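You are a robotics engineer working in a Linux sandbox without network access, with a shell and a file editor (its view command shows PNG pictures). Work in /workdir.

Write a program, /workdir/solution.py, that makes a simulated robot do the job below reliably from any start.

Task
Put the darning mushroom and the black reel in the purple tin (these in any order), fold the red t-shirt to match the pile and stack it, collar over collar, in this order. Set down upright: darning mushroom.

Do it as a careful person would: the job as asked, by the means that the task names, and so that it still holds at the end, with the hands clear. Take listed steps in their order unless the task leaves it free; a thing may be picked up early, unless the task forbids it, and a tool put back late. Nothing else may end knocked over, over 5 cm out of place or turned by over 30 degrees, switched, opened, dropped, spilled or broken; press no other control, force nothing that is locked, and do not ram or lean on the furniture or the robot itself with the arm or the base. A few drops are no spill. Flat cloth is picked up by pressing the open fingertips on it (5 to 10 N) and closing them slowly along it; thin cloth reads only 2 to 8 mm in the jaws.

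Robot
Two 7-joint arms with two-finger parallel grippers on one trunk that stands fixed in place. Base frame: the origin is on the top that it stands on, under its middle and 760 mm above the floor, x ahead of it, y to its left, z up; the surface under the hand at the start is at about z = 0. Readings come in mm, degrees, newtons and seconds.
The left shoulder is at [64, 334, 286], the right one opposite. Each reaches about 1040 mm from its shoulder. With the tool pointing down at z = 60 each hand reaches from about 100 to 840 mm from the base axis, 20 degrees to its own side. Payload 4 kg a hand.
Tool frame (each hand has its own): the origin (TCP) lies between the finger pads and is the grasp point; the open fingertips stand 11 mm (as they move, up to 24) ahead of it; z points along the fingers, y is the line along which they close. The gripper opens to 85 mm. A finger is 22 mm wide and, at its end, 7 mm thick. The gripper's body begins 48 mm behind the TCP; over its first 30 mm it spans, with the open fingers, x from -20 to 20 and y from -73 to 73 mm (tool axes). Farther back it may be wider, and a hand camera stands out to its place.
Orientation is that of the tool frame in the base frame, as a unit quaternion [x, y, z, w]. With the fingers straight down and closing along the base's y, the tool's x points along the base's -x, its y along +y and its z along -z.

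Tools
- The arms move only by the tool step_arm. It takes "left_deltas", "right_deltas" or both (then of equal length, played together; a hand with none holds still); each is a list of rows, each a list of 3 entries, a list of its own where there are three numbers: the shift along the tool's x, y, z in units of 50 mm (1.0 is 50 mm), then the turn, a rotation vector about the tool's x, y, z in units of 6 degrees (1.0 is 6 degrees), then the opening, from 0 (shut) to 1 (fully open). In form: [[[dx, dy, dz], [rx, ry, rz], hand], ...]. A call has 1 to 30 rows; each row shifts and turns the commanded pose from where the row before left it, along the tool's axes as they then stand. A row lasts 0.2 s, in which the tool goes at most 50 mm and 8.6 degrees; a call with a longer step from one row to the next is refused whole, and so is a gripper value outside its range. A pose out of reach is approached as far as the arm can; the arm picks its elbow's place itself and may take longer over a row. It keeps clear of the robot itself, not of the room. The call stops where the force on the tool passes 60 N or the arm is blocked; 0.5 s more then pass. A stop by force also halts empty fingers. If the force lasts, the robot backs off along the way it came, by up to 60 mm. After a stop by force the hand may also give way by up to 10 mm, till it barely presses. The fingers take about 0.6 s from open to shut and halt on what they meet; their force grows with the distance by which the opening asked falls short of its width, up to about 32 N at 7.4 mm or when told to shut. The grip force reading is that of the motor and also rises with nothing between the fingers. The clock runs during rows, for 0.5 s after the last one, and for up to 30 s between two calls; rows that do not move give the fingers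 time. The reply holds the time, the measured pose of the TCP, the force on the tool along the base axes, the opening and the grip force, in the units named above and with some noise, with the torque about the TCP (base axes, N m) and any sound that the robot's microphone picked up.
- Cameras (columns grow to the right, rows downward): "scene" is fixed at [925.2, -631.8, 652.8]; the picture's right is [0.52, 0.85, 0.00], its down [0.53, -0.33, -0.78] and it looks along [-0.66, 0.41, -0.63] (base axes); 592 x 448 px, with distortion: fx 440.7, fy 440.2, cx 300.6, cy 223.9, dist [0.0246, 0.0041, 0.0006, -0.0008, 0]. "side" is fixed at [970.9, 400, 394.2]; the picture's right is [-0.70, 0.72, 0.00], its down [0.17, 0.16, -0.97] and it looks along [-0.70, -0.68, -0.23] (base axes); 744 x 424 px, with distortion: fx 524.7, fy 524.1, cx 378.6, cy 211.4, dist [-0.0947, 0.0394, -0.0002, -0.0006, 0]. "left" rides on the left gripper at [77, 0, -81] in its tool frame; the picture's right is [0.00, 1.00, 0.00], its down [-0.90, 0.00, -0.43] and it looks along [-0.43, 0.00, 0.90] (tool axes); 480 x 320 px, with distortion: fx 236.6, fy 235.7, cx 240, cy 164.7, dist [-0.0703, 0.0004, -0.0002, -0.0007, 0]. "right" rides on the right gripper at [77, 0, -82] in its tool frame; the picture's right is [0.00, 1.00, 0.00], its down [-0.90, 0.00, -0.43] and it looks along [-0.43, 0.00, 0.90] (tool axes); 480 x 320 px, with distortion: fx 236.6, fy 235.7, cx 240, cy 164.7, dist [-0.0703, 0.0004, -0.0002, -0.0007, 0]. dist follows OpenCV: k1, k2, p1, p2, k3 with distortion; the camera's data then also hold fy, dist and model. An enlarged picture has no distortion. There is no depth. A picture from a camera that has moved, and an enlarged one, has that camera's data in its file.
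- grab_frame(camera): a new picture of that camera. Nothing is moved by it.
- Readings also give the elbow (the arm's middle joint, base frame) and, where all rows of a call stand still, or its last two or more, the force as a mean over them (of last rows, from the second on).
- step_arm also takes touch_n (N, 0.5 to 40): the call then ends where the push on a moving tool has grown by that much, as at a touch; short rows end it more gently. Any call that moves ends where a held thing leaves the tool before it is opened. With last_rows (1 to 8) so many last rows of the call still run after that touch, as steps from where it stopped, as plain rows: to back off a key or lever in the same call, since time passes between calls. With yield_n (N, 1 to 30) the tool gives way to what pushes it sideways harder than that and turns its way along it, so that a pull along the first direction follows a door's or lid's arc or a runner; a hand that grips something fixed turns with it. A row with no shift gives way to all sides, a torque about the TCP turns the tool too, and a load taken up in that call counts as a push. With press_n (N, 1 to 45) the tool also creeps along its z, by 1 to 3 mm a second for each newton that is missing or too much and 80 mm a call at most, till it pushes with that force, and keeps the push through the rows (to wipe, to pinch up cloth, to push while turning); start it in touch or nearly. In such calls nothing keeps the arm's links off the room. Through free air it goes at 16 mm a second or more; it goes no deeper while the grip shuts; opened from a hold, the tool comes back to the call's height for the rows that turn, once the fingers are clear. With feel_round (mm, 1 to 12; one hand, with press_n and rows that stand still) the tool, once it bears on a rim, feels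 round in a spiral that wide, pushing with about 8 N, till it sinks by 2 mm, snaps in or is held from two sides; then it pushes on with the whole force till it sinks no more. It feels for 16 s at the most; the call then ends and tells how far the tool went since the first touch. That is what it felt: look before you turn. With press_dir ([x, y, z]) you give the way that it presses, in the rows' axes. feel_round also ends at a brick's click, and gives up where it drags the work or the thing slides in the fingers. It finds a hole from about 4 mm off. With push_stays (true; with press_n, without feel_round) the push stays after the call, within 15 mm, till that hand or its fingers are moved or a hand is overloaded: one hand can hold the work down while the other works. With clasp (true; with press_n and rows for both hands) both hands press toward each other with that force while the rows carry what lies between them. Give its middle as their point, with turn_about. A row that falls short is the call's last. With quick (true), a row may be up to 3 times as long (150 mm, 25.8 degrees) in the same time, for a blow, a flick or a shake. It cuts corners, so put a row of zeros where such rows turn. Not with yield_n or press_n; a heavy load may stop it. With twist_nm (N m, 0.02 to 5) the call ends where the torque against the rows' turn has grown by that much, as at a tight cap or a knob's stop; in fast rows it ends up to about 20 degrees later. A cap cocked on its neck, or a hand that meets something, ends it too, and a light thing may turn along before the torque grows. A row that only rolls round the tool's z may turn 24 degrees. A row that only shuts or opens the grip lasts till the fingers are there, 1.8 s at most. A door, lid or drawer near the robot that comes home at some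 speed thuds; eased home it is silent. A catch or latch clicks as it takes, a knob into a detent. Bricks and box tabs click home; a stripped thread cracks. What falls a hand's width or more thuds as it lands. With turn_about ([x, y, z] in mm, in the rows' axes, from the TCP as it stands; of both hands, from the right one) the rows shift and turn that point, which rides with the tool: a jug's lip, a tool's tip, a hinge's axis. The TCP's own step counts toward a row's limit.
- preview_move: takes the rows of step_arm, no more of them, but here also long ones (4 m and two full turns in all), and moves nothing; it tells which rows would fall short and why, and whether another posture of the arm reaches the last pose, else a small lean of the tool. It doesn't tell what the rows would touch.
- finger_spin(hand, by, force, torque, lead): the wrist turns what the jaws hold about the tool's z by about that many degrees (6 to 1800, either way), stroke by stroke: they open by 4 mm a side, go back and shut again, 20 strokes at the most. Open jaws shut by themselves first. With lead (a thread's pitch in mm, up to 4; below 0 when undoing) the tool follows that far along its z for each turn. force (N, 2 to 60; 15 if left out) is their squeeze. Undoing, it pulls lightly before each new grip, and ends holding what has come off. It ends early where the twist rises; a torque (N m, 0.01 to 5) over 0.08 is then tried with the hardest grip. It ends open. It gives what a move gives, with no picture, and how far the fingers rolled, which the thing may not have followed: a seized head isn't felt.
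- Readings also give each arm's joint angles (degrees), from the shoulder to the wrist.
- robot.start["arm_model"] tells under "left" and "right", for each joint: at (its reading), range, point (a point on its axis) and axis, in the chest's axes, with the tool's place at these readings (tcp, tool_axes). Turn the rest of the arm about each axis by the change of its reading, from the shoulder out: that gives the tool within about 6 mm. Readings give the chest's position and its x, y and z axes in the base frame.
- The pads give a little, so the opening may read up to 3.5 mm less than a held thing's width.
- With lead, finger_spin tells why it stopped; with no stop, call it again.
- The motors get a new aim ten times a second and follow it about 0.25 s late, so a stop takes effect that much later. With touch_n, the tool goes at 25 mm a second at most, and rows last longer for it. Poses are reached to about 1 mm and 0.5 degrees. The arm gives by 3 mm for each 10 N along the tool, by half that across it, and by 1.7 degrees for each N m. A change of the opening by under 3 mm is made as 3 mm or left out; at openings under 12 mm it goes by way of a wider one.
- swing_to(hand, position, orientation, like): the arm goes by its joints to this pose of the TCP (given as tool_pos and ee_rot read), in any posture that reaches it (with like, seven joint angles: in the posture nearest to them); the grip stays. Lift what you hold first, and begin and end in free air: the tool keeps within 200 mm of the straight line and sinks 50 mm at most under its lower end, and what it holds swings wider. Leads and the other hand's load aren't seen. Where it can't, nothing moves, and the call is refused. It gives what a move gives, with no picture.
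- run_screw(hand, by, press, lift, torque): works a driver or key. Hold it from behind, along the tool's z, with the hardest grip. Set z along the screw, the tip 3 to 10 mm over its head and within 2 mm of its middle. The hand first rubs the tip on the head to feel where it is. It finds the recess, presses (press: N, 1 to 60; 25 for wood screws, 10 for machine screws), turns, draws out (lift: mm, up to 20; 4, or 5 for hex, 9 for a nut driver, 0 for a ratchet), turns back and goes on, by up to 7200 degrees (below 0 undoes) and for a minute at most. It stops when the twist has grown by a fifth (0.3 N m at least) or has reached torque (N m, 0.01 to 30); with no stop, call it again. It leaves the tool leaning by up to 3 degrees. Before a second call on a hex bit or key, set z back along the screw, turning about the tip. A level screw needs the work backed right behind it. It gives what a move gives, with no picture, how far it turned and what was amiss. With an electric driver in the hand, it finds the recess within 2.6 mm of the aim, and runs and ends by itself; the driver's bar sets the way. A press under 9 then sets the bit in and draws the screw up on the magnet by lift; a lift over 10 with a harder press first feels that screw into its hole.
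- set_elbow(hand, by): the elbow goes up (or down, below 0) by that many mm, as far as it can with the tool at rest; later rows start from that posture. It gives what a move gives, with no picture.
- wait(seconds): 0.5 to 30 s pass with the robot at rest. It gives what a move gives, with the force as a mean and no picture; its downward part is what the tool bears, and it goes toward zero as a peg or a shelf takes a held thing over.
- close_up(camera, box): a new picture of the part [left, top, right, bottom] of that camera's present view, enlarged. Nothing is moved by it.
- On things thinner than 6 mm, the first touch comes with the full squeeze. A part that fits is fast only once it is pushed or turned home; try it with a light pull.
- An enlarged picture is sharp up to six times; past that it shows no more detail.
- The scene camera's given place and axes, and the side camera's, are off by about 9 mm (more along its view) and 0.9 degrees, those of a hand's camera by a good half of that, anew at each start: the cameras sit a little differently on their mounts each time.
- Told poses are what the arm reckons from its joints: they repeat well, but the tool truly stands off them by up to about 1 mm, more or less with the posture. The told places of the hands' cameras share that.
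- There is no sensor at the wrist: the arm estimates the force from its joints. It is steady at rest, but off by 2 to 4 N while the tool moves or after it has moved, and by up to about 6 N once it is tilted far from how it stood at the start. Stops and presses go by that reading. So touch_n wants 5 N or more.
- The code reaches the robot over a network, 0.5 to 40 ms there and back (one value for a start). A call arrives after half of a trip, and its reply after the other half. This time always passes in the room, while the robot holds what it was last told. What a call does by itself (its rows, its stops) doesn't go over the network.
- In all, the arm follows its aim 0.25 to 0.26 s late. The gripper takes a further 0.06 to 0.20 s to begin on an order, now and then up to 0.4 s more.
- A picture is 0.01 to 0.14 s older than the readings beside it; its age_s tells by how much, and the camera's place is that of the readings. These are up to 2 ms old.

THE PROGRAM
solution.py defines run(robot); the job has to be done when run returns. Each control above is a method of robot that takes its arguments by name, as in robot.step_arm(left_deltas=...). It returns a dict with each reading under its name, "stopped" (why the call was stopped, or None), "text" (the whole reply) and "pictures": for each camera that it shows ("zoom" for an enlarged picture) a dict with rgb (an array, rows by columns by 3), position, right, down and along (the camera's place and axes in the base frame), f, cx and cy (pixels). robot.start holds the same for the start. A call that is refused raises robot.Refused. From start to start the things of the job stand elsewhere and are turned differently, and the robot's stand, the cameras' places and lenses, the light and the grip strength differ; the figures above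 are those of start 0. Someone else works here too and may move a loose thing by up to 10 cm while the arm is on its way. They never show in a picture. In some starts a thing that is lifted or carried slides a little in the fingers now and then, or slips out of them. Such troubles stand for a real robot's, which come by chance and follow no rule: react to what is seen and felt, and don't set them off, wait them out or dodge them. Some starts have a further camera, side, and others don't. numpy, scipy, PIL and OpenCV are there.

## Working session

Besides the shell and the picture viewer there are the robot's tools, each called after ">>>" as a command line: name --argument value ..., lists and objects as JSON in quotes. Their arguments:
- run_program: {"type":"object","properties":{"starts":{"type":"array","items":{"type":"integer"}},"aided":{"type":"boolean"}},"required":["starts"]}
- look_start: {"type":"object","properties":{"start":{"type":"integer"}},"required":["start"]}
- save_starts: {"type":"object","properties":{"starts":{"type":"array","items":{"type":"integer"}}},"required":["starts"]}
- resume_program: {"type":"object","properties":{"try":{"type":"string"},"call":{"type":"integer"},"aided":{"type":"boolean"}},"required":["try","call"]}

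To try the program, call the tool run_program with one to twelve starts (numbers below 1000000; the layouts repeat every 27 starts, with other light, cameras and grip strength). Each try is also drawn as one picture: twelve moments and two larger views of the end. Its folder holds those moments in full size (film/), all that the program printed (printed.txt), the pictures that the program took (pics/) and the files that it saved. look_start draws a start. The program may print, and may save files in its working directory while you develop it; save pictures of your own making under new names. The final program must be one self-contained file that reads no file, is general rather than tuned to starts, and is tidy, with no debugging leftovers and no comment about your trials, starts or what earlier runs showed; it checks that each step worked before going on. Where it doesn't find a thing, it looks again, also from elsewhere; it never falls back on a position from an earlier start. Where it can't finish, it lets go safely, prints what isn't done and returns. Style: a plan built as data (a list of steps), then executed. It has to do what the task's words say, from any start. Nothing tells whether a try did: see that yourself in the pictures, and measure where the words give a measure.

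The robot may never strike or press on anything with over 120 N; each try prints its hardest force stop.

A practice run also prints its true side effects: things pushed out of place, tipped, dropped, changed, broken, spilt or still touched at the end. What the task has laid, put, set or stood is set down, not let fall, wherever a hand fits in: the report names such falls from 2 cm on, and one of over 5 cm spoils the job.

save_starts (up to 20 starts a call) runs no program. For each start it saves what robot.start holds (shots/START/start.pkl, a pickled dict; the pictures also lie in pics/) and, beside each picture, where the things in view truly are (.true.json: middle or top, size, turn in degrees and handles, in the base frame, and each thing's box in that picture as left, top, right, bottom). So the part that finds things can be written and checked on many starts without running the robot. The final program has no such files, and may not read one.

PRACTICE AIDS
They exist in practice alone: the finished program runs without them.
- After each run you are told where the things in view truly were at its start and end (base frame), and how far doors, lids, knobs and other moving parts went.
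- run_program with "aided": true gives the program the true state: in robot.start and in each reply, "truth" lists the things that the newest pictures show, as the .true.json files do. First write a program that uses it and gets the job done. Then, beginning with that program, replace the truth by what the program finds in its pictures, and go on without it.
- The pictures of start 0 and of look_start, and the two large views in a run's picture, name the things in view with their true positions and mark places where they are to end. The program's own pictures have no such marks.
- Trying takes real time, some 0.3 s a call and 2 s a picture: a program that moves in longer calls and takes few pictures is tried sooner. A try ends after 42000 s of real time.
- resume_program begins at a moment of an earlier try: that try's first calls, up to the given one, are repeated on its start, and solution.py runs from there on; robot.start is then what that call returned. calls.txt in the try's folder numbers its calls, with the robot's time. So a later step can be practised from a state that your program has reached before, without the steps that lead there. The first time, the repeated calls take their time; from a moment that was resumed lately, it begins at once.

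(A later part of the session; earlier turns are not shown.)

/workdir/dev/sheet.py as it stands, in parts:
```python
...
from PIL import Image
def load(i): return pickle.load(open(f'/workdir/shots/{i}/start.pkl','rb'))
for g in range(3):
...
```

View /workdir/view/scene0.png

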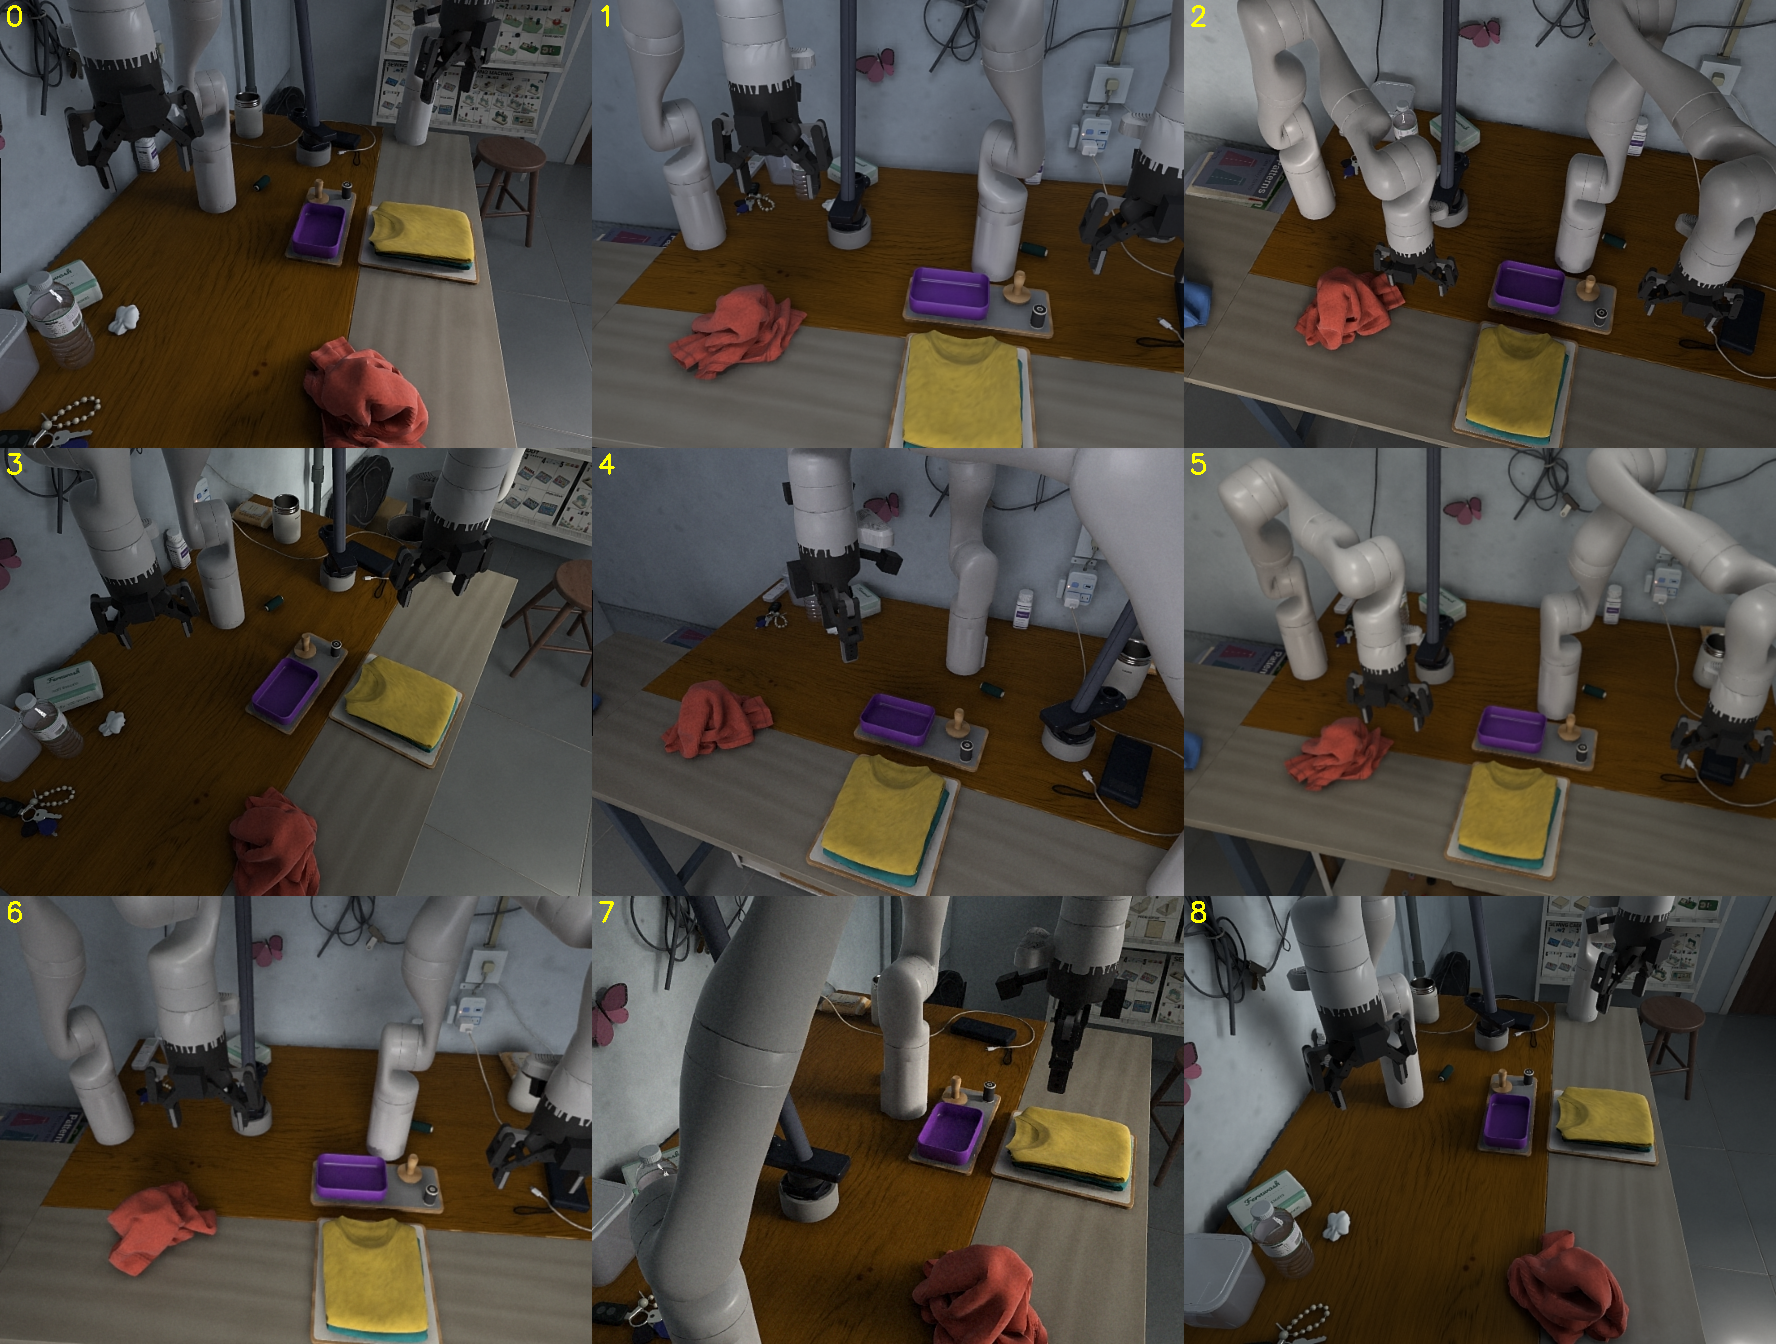

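View /workdir/view/scene1.png

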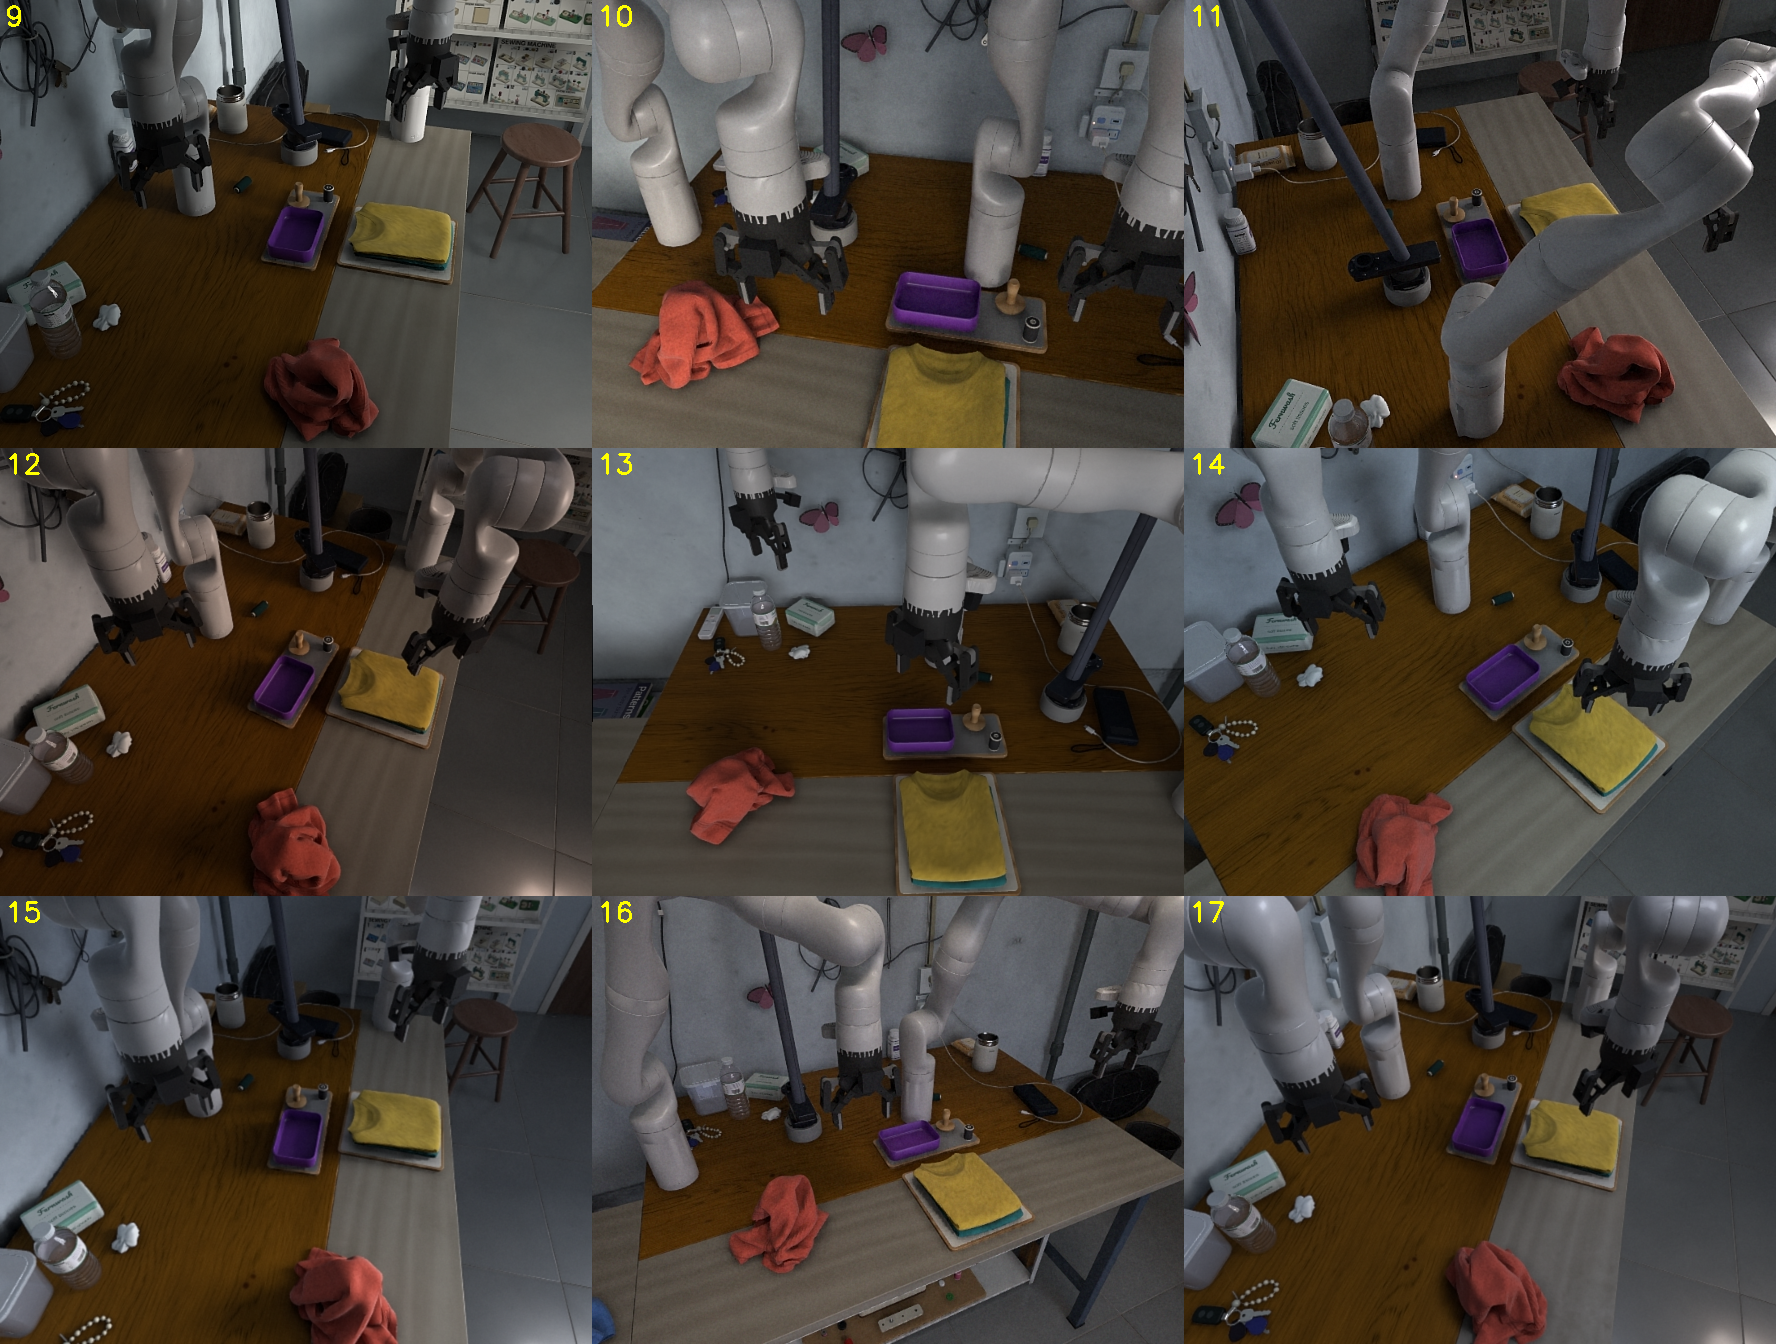

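View /workdir/view/scene2.png

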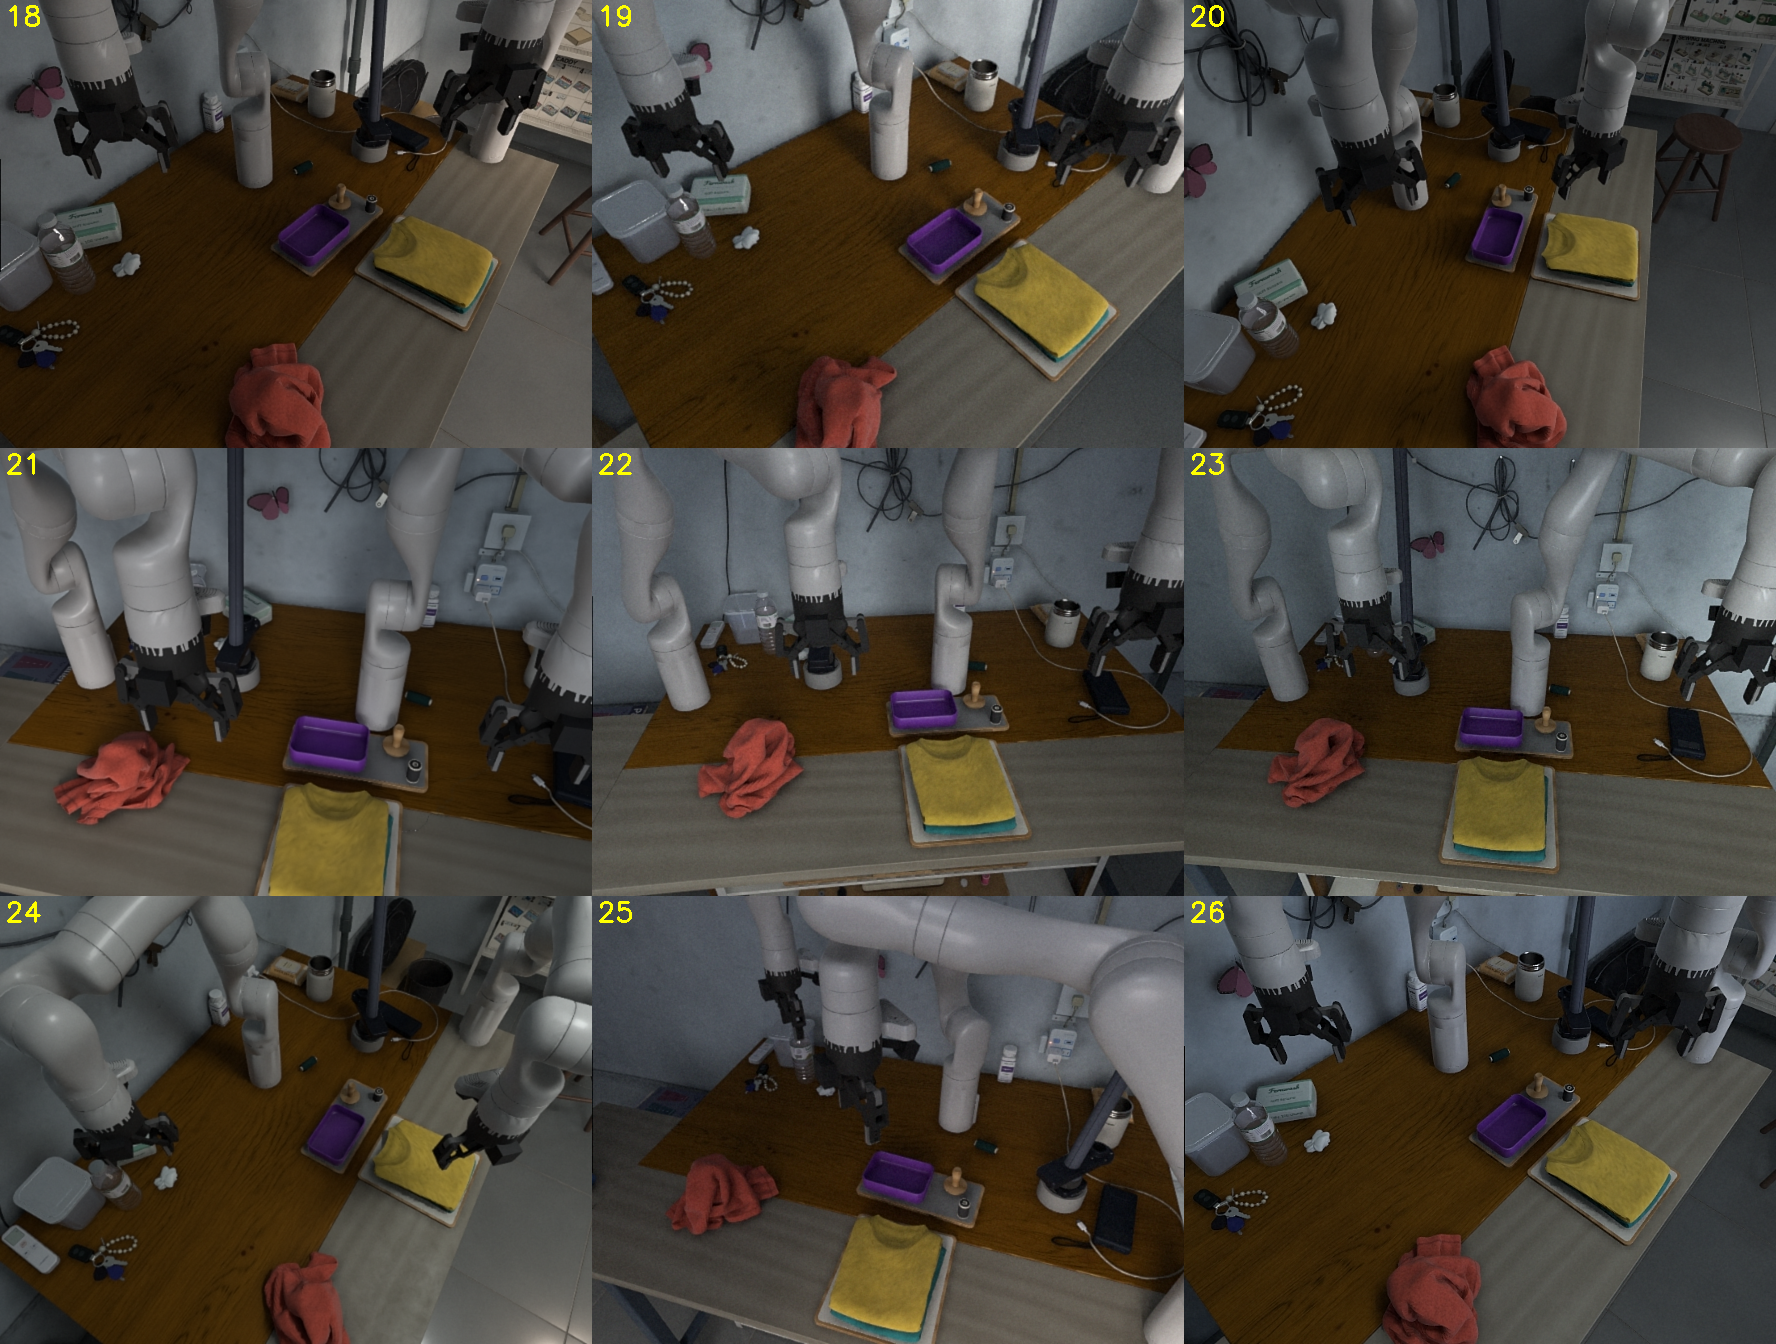

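```bash
cd /workdir; cat > dev/t.py <<'E'
import pickle,json,numpy as np
for i in range(27):
    T={}
    for c in ['scene','left','right','side']:
        for t in json.load(open(f'shots/{i}/pics/000_{c}.true.json'))['things']:
            T[t['name']]=t
    t=T['red t-shirt']; c=np.array(t['centre']); n=np.array(t['neck'])
    print(i,t['centre'],t['lies_open'],'neck ang',round(np.degrees(np.arctan2(*(n-c)[[1,0]]))),t['neck'],t['own_corners'], [k for k in t if k not in('name','centre','corners','top_z','own_corners','lies_open','neck','box')])
E
python3 dev/t.py; cat shots/1/pics/000_scene.true.json
```

```text
0 [683.0, -362.0, 32.0] 0.2 neck ang -150 [608.0, -406.0, 5.0] [[736.0, -303.0, 1.0], [691.0, -360.0, 1.0], [579.0, -328.0, 1.0], [776.0, -378.0, 1.0]] []
1 [333.0, -121.0, 32.0] 0.2 neck ang -15 [417.0, -143.0, 5.0] [[254.0, -125.0, 1.0], [326.0, -116.0, 1.0], [382.0, -219.0, 1.0], [278.0, -44.0, 1.0]] []
2 [327.0, -139.0, 32.0] 0.2 neck ang 165 [243.0, -117.0, 5.0] [[406.0, -134.0, 1.0], [334.0, -143.0, 1.0], [278.0, -41.0, 1.0], [382.0, -216.0, 1.0]] []
3 [674.0, -345.0, 32.0] 0.2 neck ang 30 [749.0, -301.0, 5.0] [[622.0, -404.0, 1.0], [666.0, -347.0, 1.0], [779.0, -379.0, 1.0], [581.0, -329.0, 1.0]] []
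4 [683.0, -362.0, 32.0] 0.2 neck ang -150 [608.0, -406.0, 5.0] [[736.0, -303.0, 1.0], [691.0, -360.0, 1.0], [579.0, -328.0, 1.0], [776.0, -378.0, 1.0]] []
5 [333.0, -121.0, 32.0] 0.2 neck ang -15 [417.0, -143.0, 5.0] [[254.0, -125.0, 1.0], [326.0, -116.0, 1.0], [382.0, -219.0, 1.0], [278.0, -44.0, 1.0]] []
6 [330.0, -143.0, 35.0] 0.18 neck ang 88 [331.0, -114.0, 56.0] [[323.0, -187.0, 1.0], [303.0, -137.0, 2.0], [320.0, -27.0, 1.0], [388.0, -183.0, 1.0]] []
7 [333.0, -121.0, 32.0] 0.2 neck ang -15 [417.0, -143.0, 5.0] [[254.0, -125.0, 1.0], [326.0, -116.0, 1.0], [382.0, -219.0, 1.0], [278.0, -44.0, 1.0]] []
8 [688.0, -363.0, 35.0] 0.18 neck ang 132 [668.0, -341.0, 56.0] [[714.0, -398.0, 1.0], [665.0, -377.0, 2.0], [600.0, -288.0, 1.0], [757.0, -350.0, 1.0]] []
9 [688.0, -363.0, 35.0] 0.18 neck ang 132 [668.0, -341.0, 56.0] [[714.0, -398.0, 1.0], [665.0, -377.0, 2.0], [600.0, -288.0, 1.0], [757.0, -350.0, 1.0]] []
10 [327.0, -139.0, 32.0] 0.2 neck ang 165 [243.0, -117.0, 5.0] [[406.0, -134.0, 1.0], [334.0, -143.0, 1.0], [278.0, -41.0, 1.0], [382.0, -216.0, 1.0]] []
11 [331.0, -343.0, 35.0] 0.18 neck ang 90 [331.0, -313.0, 56.0] [[323.0, -387.0, 1.0], [303.0, -337.0, 2.0], [321.0, -227.0, 1.0], [388.0, -382.0, 1.0]] []
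12 [683.0, -362.0, 32.0] 0.2 neck ang -150 [608.0, -406.0, 5.0] [[736.0, -303.0, 1.0], [691.0, -360.0, 1.0], [579.0, -328.0, 1.0], [776.0, -378.0, 1.0]] []
13 [688.0, -363.0, 35.0] 0.18 neck ang 132 [668.0, -341.0, 56.0] [[714.0, -398.0, 1.0], [665.0, -377.0, 2.0], [600.0, -288.0, 1.0], [757.0, -350.0, 1.0]] []
14 [688.0, -363.0, 35.0] 0.18 neck ang 132 [668.0, -341.0, 56.0] [[714.0, -398.0, 1.0], [665.0, -377.0, 2.0], [600.0, -288.0, 1.0], [757.0, -350.0, 1.0]] []
15 [674.0, -345.0, 32.0] 0.2 neck ang 30 [749.0, -301.0, 5.0] [[622.0, -404.0, 1.0], [666.0, -347.0, 1.0], [779.0, -379.0, 1.0], [581.0, -329.0, 1.0]] []
16 [330.0, -117.0, 35.0] 0.18 neck ang -90 [330.0, -146.0, 57.0] [[337.0, -73.0, 1.0], [357.0, -123.0, 2.0], [340.0, -232.0, 1.0], [272.0, -77.0, 1.0]] []
17 [669.0, -344.0, 35.0] 0.18 neck ang -45 [690.0, -365.0, 57.0] [[644.0, -309.0, 1.0], [693.0, -330.0, 2.0], [758.0, -419.0, 1.0], [601.0, -357.0, 1.0]] []
18 [683.0, -362.0, 32.0] 0.2 neck ang -150 [608.0, -406.0, 5.0] [[736.0, -303.0, 1.0], [691.0, -360.0, 1.0], [579.0, -328.0, 1.0], [776.0, -378.0, 1.0]] []
19 [688.0, -363.0, 35.0] 0.18 neck ang 132 [668.0, -341.0, 56.0] [[714.0, -398.0, 1.0], [665.0, -377.0, 2.0], [600.0, -288.0, 1.0], [757.0, -350.0, 1.0]] []
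20 [683.0, -362.0, 32.0] 0.2 neck ang -150 [608.0, -406.0, 5.0] [[736.0, -303.0, 1.0], [691.0, -360.0, 1.0], [579.0, -328.0, 1.0], [776.0, -378.0, 1.0]] []
21 [333.0, -121.0, 32.0] 0.2 neck ang -15 [417.0, -143.0, 5.0] [[254.0, -125.0, 1.0], [326.0, -116.0, 1.0], [382.0, -219.0, 1.0], [278.0, -44.0, 1.0]] []
22 [330.0, -117.0, 35.0] 0.18 neck ang -90 [330.0, -146.0, 57.0] [[337.0, -73.0, 1.0], [357.0, -123.0, 2.0], [340.0, -232.0, 1.0], [272.0, -77.0, 1.0]] []
23 [330.0, -117.0, 35.0] 0.18 neck ang -92 [329.0, -146.0, 57.0] [[337.0, -73.0, 1.0], [357.0, -123.0, 2.0], [339.0, -233.0, 1.0], [272.0, -77.0, 1.0]] []
24 [688.0, -363.0, 35.0] 0.18 neck ang 132 [668.0, -341.0, 56.0] [[714.0, -398.0, 1.0], [665.0, -377.0, 2.0], [600.0, -288.0, 1.0], [757.0, -350.0, 1.0]] []
25 [683.0, -362.0, 32.0] 0.2 neck ang -150 [608.0, -406.0, 5.0] [[736.0, -303.0, 1.0], [691.0, -360.0, 1.0], [579.0, -328.0, 1.0], [776.0, -378.0, 1.0]] []
26 [683.0, -362.0, 32.0] 0.2 neck ang -150 [608.0, -406.0, 5.0] [[736.0, -303.0, 1.0], [691.0, -360.0, 1.0], [579.0, -328.0, 1.0], [776.0, -378.0, 1.0]] []
{"time_s": 0.0, "things": [{"name": "darning mushroom", "centre": [157.0, 375.0, 41.0], "size": [54.0, 54.0, 64.0], "yaw": 90.0, "tilt": 0, "foot_top_z": [9.0, 73.0], "box": [411, 270, 439, 305]}, {"name": "purple tin", "top": [185.0, 245.0, 13.0], "size": [144.0, 94.0], "yaw": 90.0}, {"name": "black reel", "centre": [223.0, 410.0, 29.0], "size": [25.0, 24.0, 40.0], "yaw": 90.0, "tilt": 0, "foot_top_z": [9.0, 49.0], "box": [438, 305, 455, 329]}, {"name": "red t-shirt", "centre": [333.0, -121.0, 32.0], "corners": [[232.0, -70.0, 4.0], [381.0, -238.0, 8.0], [431.0, -165.0, 2.0], [262.0, -21.0, 4.0]], "top_z": 111.0, "own_corners": [[254.0, -125.0, 1.0], [326.0, -116.0, 1.0], [382.0, -219.0, 1.0], [278.0,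 -44.0, 1.0]], "lies_open": 0.2, "neck": [417.0, -143.0, 5.0], "box": [76, 284, 215, 380]}, {"name": "folded yellow t-shirt", "centre": [404.0, 280.0, 40.0], "size": [189.0, 229.0, 21.0], "yaw": 91.0, "tilt": 0, "foot_top_z": [30.0, 51.0], "box": [310, 330, 431, 453]}, {"name": "folded teal t-shirt", "centre": [405.0, 288.0, 19.0], "size": [189.0, 229.0, 21.0], "yaw": 89.0, "tilt": 0, "foot_top_z": [7.0, 31.0], "box": [311, 358, 432, 453]}, {"name": "white pile board", "centre": [405.0, 285.0, 5.0], "size": [220.0, 250.0, 9.0], "yaw": 90.0, "tilt": 0, "foot_top_z": [0.0, 9.0], "box": [292, 333, 446, 453]}, {"name": "wrist strap", "centre": [224.0, 630.0, 2.0], "corners": [[209.0, 666.0, 2.0], [226.0, 588.0, 2.0], [234.0, 590.0, 2.0], [223.0, 668.0, 2.0]], "top_z": 2.0, "box": [544, 337, 595, 348]}, {"name": "small work board", "centre": [185.0, 300.0, 5.0], "size": [280.0, 125.0, 9.0], "yaw": 90.0, "tilt": 0, "foot_top_z": [0.0, 9.0], "box": [310, 277, 461, 339]}, {"name": "charging cable plug", "centre": [175.0, 648.0, 3.0], "size": [11.0, 6.0, 30.0], "yaw": 126.0, "tilt": 90, "foot_top_z": [0.0, 6.0], "box": [564, 317, 580, 330]}, {"name": "purple tin", "centre": [185.0, 245.0, 27.0], "size": [150.0, 100.0, 36.0], "yaw": 90.0, "tilt": 0, "foot_top_z": [9.0, 45.0], "box": [317, 267, 398, 321]}]}
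```

>>> look_start --start 1

```text
time: 0.0
left_tool_pos: [420.1, 465.5, 319.3]
left_ee_rot: [-0.001, 1.0, 0.0, 0.001]
left_ft_force: [0.0, 0.0, 0.0]
left_wrist_torque: [0.0, 0.0, 0.0]
left_finger_gap: 85.2
left_finger_force: 0.0
left_joint angles: [31.2, 18.1, 70.0, 93.8, -17.3, 80.2, -139.2]
left_elbow: [182.2, 266.9, 683.8]
right_tool_pos: [375.4, 13.2, 360.5]
right_ee_rot: [0.001, 1.0, 0.001, -0.002]
right_ft_force: [0.0, 0.0, 0.0]
right_wrist_torque: [0.0, 0.0, 0.0]
right_finger_gap: 85.2
right_finger_force: 0.1
right_joint angles: [49.4, 21.1, 3.7, 70.4, -1.5, 88.6, 133.9]
right_elbow: [163.0, -218.1, 677.9]
chest position: [-0.1, -0.0, 285.8]
chest axes: [[1.0, 0.0, 0.0], [0.0, 1.0, 0.0], [0.0, 0.0, 1.0]]
pictures: runs/003_start1/pics/000_scene.png, runs/003_start1/pics/000_right.png, runs/003_start1/pics/000_left.png, runs/003_start1/pics/000_side.png
```

```bash
cd /workdir; cat > dev/common.py <<'E'
import pickle,json,numpy as np,cv2
from PIL import Image
def load(i): return pickle.load(open(f'/workdir/shots/{i}/start.pkl','rb'))
def proj(p,P):
    P=np.asarray(P,float)-np.asarray(p['position'])
    z=P@p['along']; x=P@p['right']/z; y=P@p['down']/z
    d=p.get('dist')
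    if d is not None:
        r2=x*x+y*y; k=1+d[0]*r2+d[1]*r2*r2+d[4]*r2**3
        x,y=x*k+2*d[2]*x*y+d[3]*(r2+2*x*x), y*k+d[2]*(r2+2*y*y)+2*d[3]*x*y
    return np.stack([x*p['f']+p['cx'],y*p.get('fy',p['f'])+p['cy']],-1),z
def ortho(p,x0,x1,y0,y1,s=2.,z=0):
    xs=np.arange(x1,x0,-s); ys=np.arange(y1,y0,-s)
    X,Y=np.meshgrid(xs,ys,indexing='ij')
    P=np.stack([X,Y,np.full_like(X,z)],-1)
    uv,d=proj(p,P)
    Q=P-p['position']; r=np.hypot(Q@p['right'],Q@p['down'])/np.maximum(d,1e-3)
    uv[(d<=0)|(r>1.5)]=-10
    return cv2.remap(p['rgb'],uv[...,0].astype('f'),uv[...,1].astype('f'),cv2.INTER_LINEAR)
def grid(im,x0,x1,y0,y1,s):
    im=im.copy()
    for x in range(int(np.ceil(x0/100))*100,x1,100):
        r=int((x1-x)/s); im[r,::4]=255; cv2.putText(im,str(x),(0,r),0,.4,(255,255,0),1)
    for y in range(int(np.ceil(y0/100))*100,y1,100):
        c=int((y1-y)/s); im[::4,min(c,im.shape[1]-1)]=255; cv2.putText(im,str(y),(c,12),0,.4,(255,255,0),1)
    return im
E
cat > dev/o.py <<'E'
from common import *
B=(-500,1200,-1100,900)
ims=[]
for i in (16,13,11,3):
    s=load(i)
    im=ortho(s['pictures']['scene'],*B,2.5)
    for c in('left','right','side'):
        o=ortho(s['pictures'][c],*B,2.5); m=(im.sum(-1)==0); im[m]=o[m]
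    im=np.clip((im/255.)**.7*255,0,255).astype('u1')
    ims.append(grid(im,*B,2.5))
Image.fromarray(np.vstack([np.hstack(ims[:2]),np.hstack(ims[2:])])).save('/workdir/view/o.png')
E
cd dev; python3 o.py
```

```text
Traceback (most recent call last):
  File "/workdir/dev/o.py", line 10, in <module>
    ims.append(grid(im,*B,2.5))
               ~~~~^^^^^^^^^^^
  File "/workdir/dev/common.py", line 23, in grid
    r=int((x1-x)/s); im[r,::4]=255; cv2.putText(im,str(x),(0,r),0,.4,(255,255,0),1)
                     ~~^^^^^^^
IndexError: index 680 is out of bounds for axis 0 with size 680
```

View /workdir/view/o.png

```text
The path /workdir/view/o.png does not exist. Please provide a valid path.
```

View /workdir/runs/003_start1/pics/000_side.png

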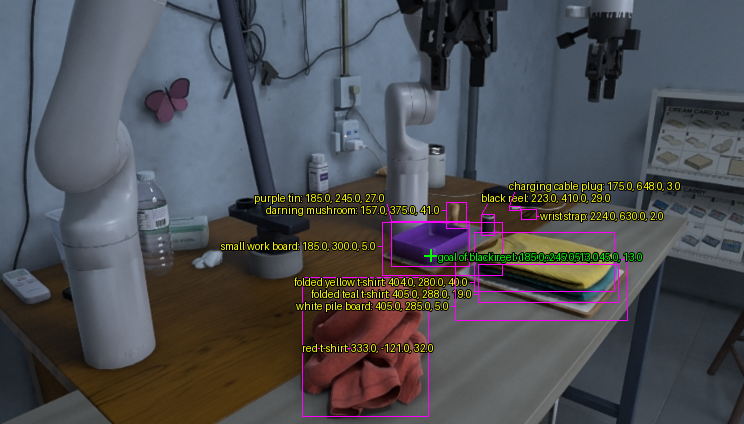

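```bash
cd /workdir/dev; sed -i 's/r=int((x1-x)\/s); im\[r,::4\]/r=int((x1-x)\/s); im[min(r,im.shape[0]-1),::4]/' common.py; python3 o.py
```

```text
(no output)
```

View /workdir/view/o.png

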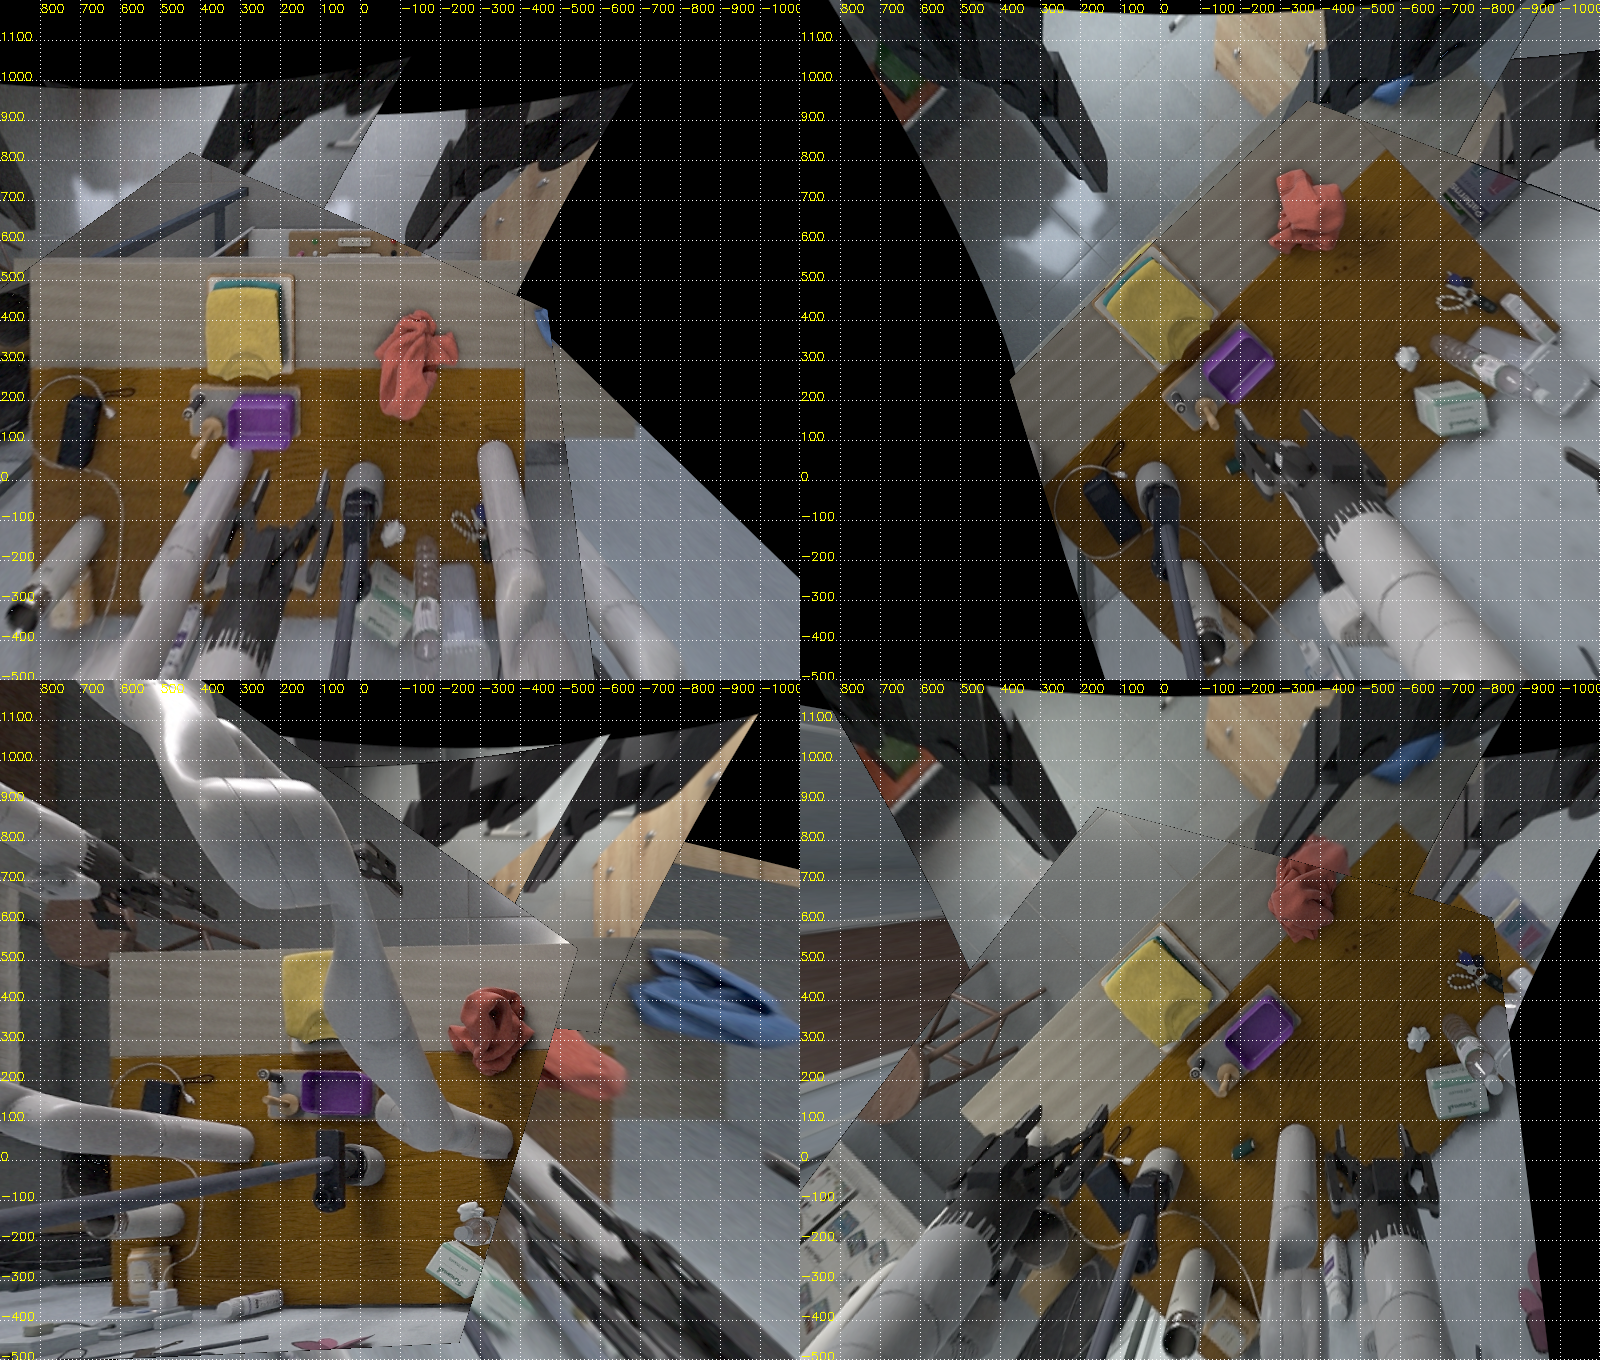

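```bash
cd /workdir; cat > dev/lib0.py <<'E'
import time, pickle, json
import numpy as np, cv2
from PIL import Image
from scipy.spatial.transform import Rotation as Rot, Slerp
HANDS=("left","right")
def down(yaw=0., tilt=0., toward=None):
    """tool frame, fingers down; yaw 0 closes along base y; tilted so that the fingers point along bearing `toward`"""
    R=Rot.from_euler('z',yaw,degrees=True)*Rot.from_quat([0,1,0,0])
    if tilt:
        a=np.radians(yaw if toward is None else toward)
        R=Rot.from_rotvec(np.radians(tilt)*np.array([np.sin(a),-np.cos(a),0]))*R
    return R
class Bot:
    def __init__(s,robot):
        s.r=robot; s.last=robot.start; s.grip={h:min(1,s.last[h+'_finger_gap']/85) for h in HANDS}; s.n=0
        for h in HANDS:
            if s.grip[h]<.15: s.grip[h]=0
    def pos(s,h): return np.array(s.last[h+'_tool_pos'],float)
    def rot(s,h): return Rot.from_quat(s.last[h+'_ee_rot'])
    def note(s,r,tag=''):
        s.last=r; 
        print(tag,'t',r['time'],'stop',r['stopped'],*[f"| {h[0]} {r[h+'_tool_pos']} F{r[h+'_ft_force']} gap {r[h+'_finger_gap']} ff {r[h+'_finger_force']}" for h in HANDS],flush=True)
        extra=[l for l in r['text'].split('\n') if not l.startswith(('left_','right_','time','chest'))]
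        if extra: print('    ',extra)
        return r
    def rows(s,h,poses):
        p,R=s.pos(h),s.rot(h); out=[]
        for q,Q,g in poses:
            out.append([list(R.inv().apply(q-p)/50),list((R.inv()*Q).as_rotvec(degrees=True)/6),float(g)]); p,R=q,Q
        return out
    def play(s,tracks,tag='',**kw):
        n=len(next(iter(tracks.values())))
        for a in range(0,n,30):
            t=time.time()
            r=s.r.step_arm(**{h+'_deltas':s.rows(h,tr[a:a+30]) for h,tr in tracks.items()},**kw)
            for h,tr in tracks.items(): s.grip[h]=tr[a:a+30][-1][2]
            s.note(r,f'{tag} [{time.time()-t:.1f}s]')
            if r['stopped']: break
        return r
    def move(s,step=40,turn=8,hold=0,tag='',left=None,right=None,**kw):
        """each hand: list of waypoints (p,R,g), None keeps"""
        way={h:(w if isinstance(w,list) else [w]) for h,w in(('left',left),('right',right)) if w is not None}
        cur={h:(s.pos(h),s.rot(h),s.grip[h]) for h in way}; tr={h:[] for h in way}
        for k in range(max(len(w) for w in way.values())):
            nxt={}
            for h,w in way.items():
                t=w[min(k,len(w)-1)]; t=tuple(t)+(None,)*(3-len(t))
                nxt[h]=tuple(c if v is None else v for c,v in zip(cur[h],t))
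            n=max(max(np.linalg.norm(np.array(nxt[h][0])-cur[h][0])/step,np.degrees((cur[h][1].inv()*nxt[h][1]).magnitude())/turn) for h in way)
            n=max(1,int(np.ceil(n)))
            for h in way:
                p0,R0,g0=cur[h]; p1,R1,g1=nxt[h]; p1=np.array(p1,float); rv=(R0.inv()*R1).as_rotvec()
                for i in range(1,n+1): tr[h].append((p0+(p1-p0)*i/n,R0*Rot.from_rotvec(rv*i/n),g0+(g1-g0)*i/n))
                cur[h]=(p1,R1,g1)
        for h in way: tr[h]+=[tr[h][-1]]*hold
        return s.play(tr,tag,**kw)
    def fingers(s,n=4,tag='fingers',left=None,right=None,ramp=False,**kw):
        tr={}
        for h,g in(('left',left),('right',right)):
            if g is not None:
                g0=s.grip[h]
                tr[h]=[(s.pos(h),s.rot(h),g0+(g-g0)*(i+1)/n if ramp else g) for i in range(n)]
        return s.play(tr,tag,**kw)
    def pic(s,*cams):
        out=[]
        for c in cams:
            t=time.time(); r=s.r.grab_frame(camera=c); p=r['pictures'][c]; out.append(p)
            pickle.dump(p,open(f'p{s.n:03d}_{c}.pkl','wb')); s.n+=1
            print('pic',s.n-1,c,f'[{time.time()-t:.1f}s]',[ {k:v for k,v in t.items() if k!='box'} for t in r.get('truth',[]) if t['name']=='red t-shirt'] if isinstance(r.get('truth',[]),list) else r['truth'])
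        return out
E
cat > dev/e1.py <<'E'
def run(robot):
    b=Bot(robot)
    print([k for k in robot.start], type(robot.start.get('truth')))
    r=b.move(right=([400,-121,300],down(0,25,180)),left=([400,450,350],))
    print(list(r), list(r['pictures']))
    b.pic('right')
    b.move(right=[([333,-121,200],down(0)),([333,-121,70],down(0))])
    b.fingers(right=0)
    b.move(right=([333,-121,300],))
    b.pic('scene','side')
    b.move(right=([333,-121,620],))
    b.pic('scene','side','right')
    b.move(left=([380,330,420],down(-90,55)))
    b.pic('left')
E
cat dev/lib0.py dev/e1.py > solution.py
```

```text
(no output)
```

>>> run_program --starts '[1]' --aided true

```text
start 1: the program ran to its end; ended at 15 s after 13 calls; force stops 0; side effects: child tee is still touched; picture: runs/004_start1/film.png
truly, at the start (base frame, mm): darning mushroom middle [157.0, 375.0, 41.0], turned 90.0 degrees; purple tin top [185.0, 245.0, 13.0], turned 90.0 degrees; black reel middle [223.0, 410.0, 29.0], turned 90.0 degrees; red t-shirt middle [333.0, -121.0, 32.0], its own corners (two of the hem, then the upper outer ends) [[254.0, -125.0, 1.0], [326.0, -116.0, 1.0], [382.0, -219.0, 1.0], [278.0, -44.0, 1.0]], the middle of its top edge [417.0, -143.0, 5.0], 20% lying open; folded yellow t-shirt middle [404.0, 280.0, 40.0], turned 91.0 degrees; folded teal t-shirt middle [405.0, 288.0, 19.0], turned 89.0 degrees; white pile board middle [405.0, 285.0, 5.0], turned 90.0 degrees; wrist strap middle [224.0, 630.0, 2.0]; small work board middle [185.0, 300.0, 5.0], turned 90.0 degrees; charging cable plug middle [175.0, 648.0, 3.0], turned 126.0 degrees; purple tin middle [185.0, 245.0, 27.0], turned 90.0 degrees
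truly, at the end (base frame, mm): darning mushroom middle [157.0, 375.0, 41.0], turned 90.0 degrees; purple tin top [185.0, 245.0, 13.0], turned 90.0 degrees; black reel middle [223.0, 410.0, 29.0], turned 90.0 degrees; red t-shirt middle [326.0, -117.0, 452.0], its own corners (two of the hem, then the upper outer ends) [[273.0, -152.0, 392.0], [315.0, -121.0, 429.0], [391.0, -153.0, 376.0], [239.0, -124.0, 291.0]], the middle of its top edge [428.0, -90.0, 405.0], 14% lying open; folded yellow t-shirt middle [404.0, 280.0, 40.0], turned 91.0 degrees; folded teal t-shirt middle [405.0, 288.0, 19.0], turned 89.0 degrees; white pile board middle [405.0, 285.0, 5.0], turned 90.0 degrees
truly, parts that move: blue door tag turns from -35 (shut) to 35 (open) degrees: -0 at the start, -0 to -0 on the way, -0 at the end
6.0], [238.0, -117.0, 53.0]], 'lies_open': 0.14, 'neck': [428.0, -87.0, 167.0]}]
pic 2 side [1.7s] [{'name': 'red t-shirt', 'centre': [327.0, -117.0, 213.0], 'corners': [[227.0, -158.0, 140.0], [413.0, -161.0, 230.0], [432.0, -90.0, 175.0], [270.0, -74.0, 143.0]], 'top_z': 326.0, 'own_corners': [[274.0, -151.0, 154.0], [316.0, -121.0, 191.0], [392.0, -150.0, 136.0], [236.0, -119.0, 53.0]], 'lies_open': 0.14, 'neck': [428.0, -88.0, 167.0]}]
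 [54.8s] t 11.9 stop None | l [400.1, 450.2, 349.9] F[2.4, -0.1, -1.2] gap 85.2 ff 0.1 | r [332.2, -120.5, 538.5] F[-0.9, -0.3, -0.8] gap 7.9 ff 29.8
     ['right hand out of reach, approached as far as the arm can: row 7 (row 7: joint 6 at its end (1 is at the shoulder); short by 41.0 mm and 0.0 degrees)', "right joints allow a turn about the tool's z of: [320.0, -30.0]"]
pic 3 scene [1.4s] [{'name': 'red t-shirt', 'centre': [326.0, -118.0, 452.0], 'corners': [[227.0, -159.0, 378.0], [417.0, -158.0, 466.0], [431.0, -93.0, 413.0], [271.0, -76.0, 380.0]], 'top_z': 565.0, 'own_corners': [[270.0, -150.0, 393.0], [315.0, -121.0, 429.0], [391.0, -155.0, 376.0], [242.0, -126.0, 290.0]], 'lies_open': 0.13, 'neck': [428.0, -91.0, 405.0]}]
pic 4 side [1.9s] [{'name': 'red t-shirt', 'centre': [326.0, -117.0, 452.0], 'corners': [[226.0, -158.0, 378.0], [417.0, -158.0, 466.0], [431.0, -93.0, 413.0], [271.0, -76.0, 380.0]], 'top_z': 565.0, 'own_corners': [[270.0, -150.0, 393.0], [315.0, -121.0, 429.0], [391.0, -155.0, 376.0], [242.0, -126.0, 290.0]], 'lies_open': 0.13, 'neck': [428.0, -91.0, 405.0]}]
pic 5 right [1.5s] [{'name': 'red t-shirt', 'centre': [326.0, -117.0, 452.0], 'corners': [[226.0, -158.0, 378.0], [417.0, -158.0, 465.0], [431.0, -93.0, 413.0], [271.0, -75.0, 380.0]], 'top_z': 565.0, 'own_corners': [[270.0, -150.0, 392.0], [315.0, -121.0, 429.0], [391.0, -154.0, 376.0], [242.0, -125.0, 290.0]], 'lies_open': 0.13, 'neck': [428.0, -90.0, 405.0]}]
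 [88.5s] t 15.1 stop None | l [379.9, 329.5, 420.4] F[1.6, -0.3, -1.0] gap 85.2 ff 0.0 | r [332.0, -120.6, 538.6] F[-1.3, 0.0, -0.7] gap 7.9 ff 29.1
     ["left joints allow a turn about the tool's z of: [220.0, -130.0]"]
pic 6 left [1.3s] [{'name': 'red t-shirt', 'centre': [326.0, -117.0, 452.0], 'corners': [[226.0, -158.0, 378.0], [417.0, -157.0, 465.0], [431.0, -92.0, 414.0], [271.0, -75.0, 380.0]], 'top_z': 565.0, 'own_corners': [[273.0, -152.0, 392.0], [315.0, -121.0, 429.0], [391.0, -153.0, 376.0], [239.0, -124.0, 291.0]], 'lies_open': 0.14, 'neck': [428.0, -90.0, 405.0]}]
```

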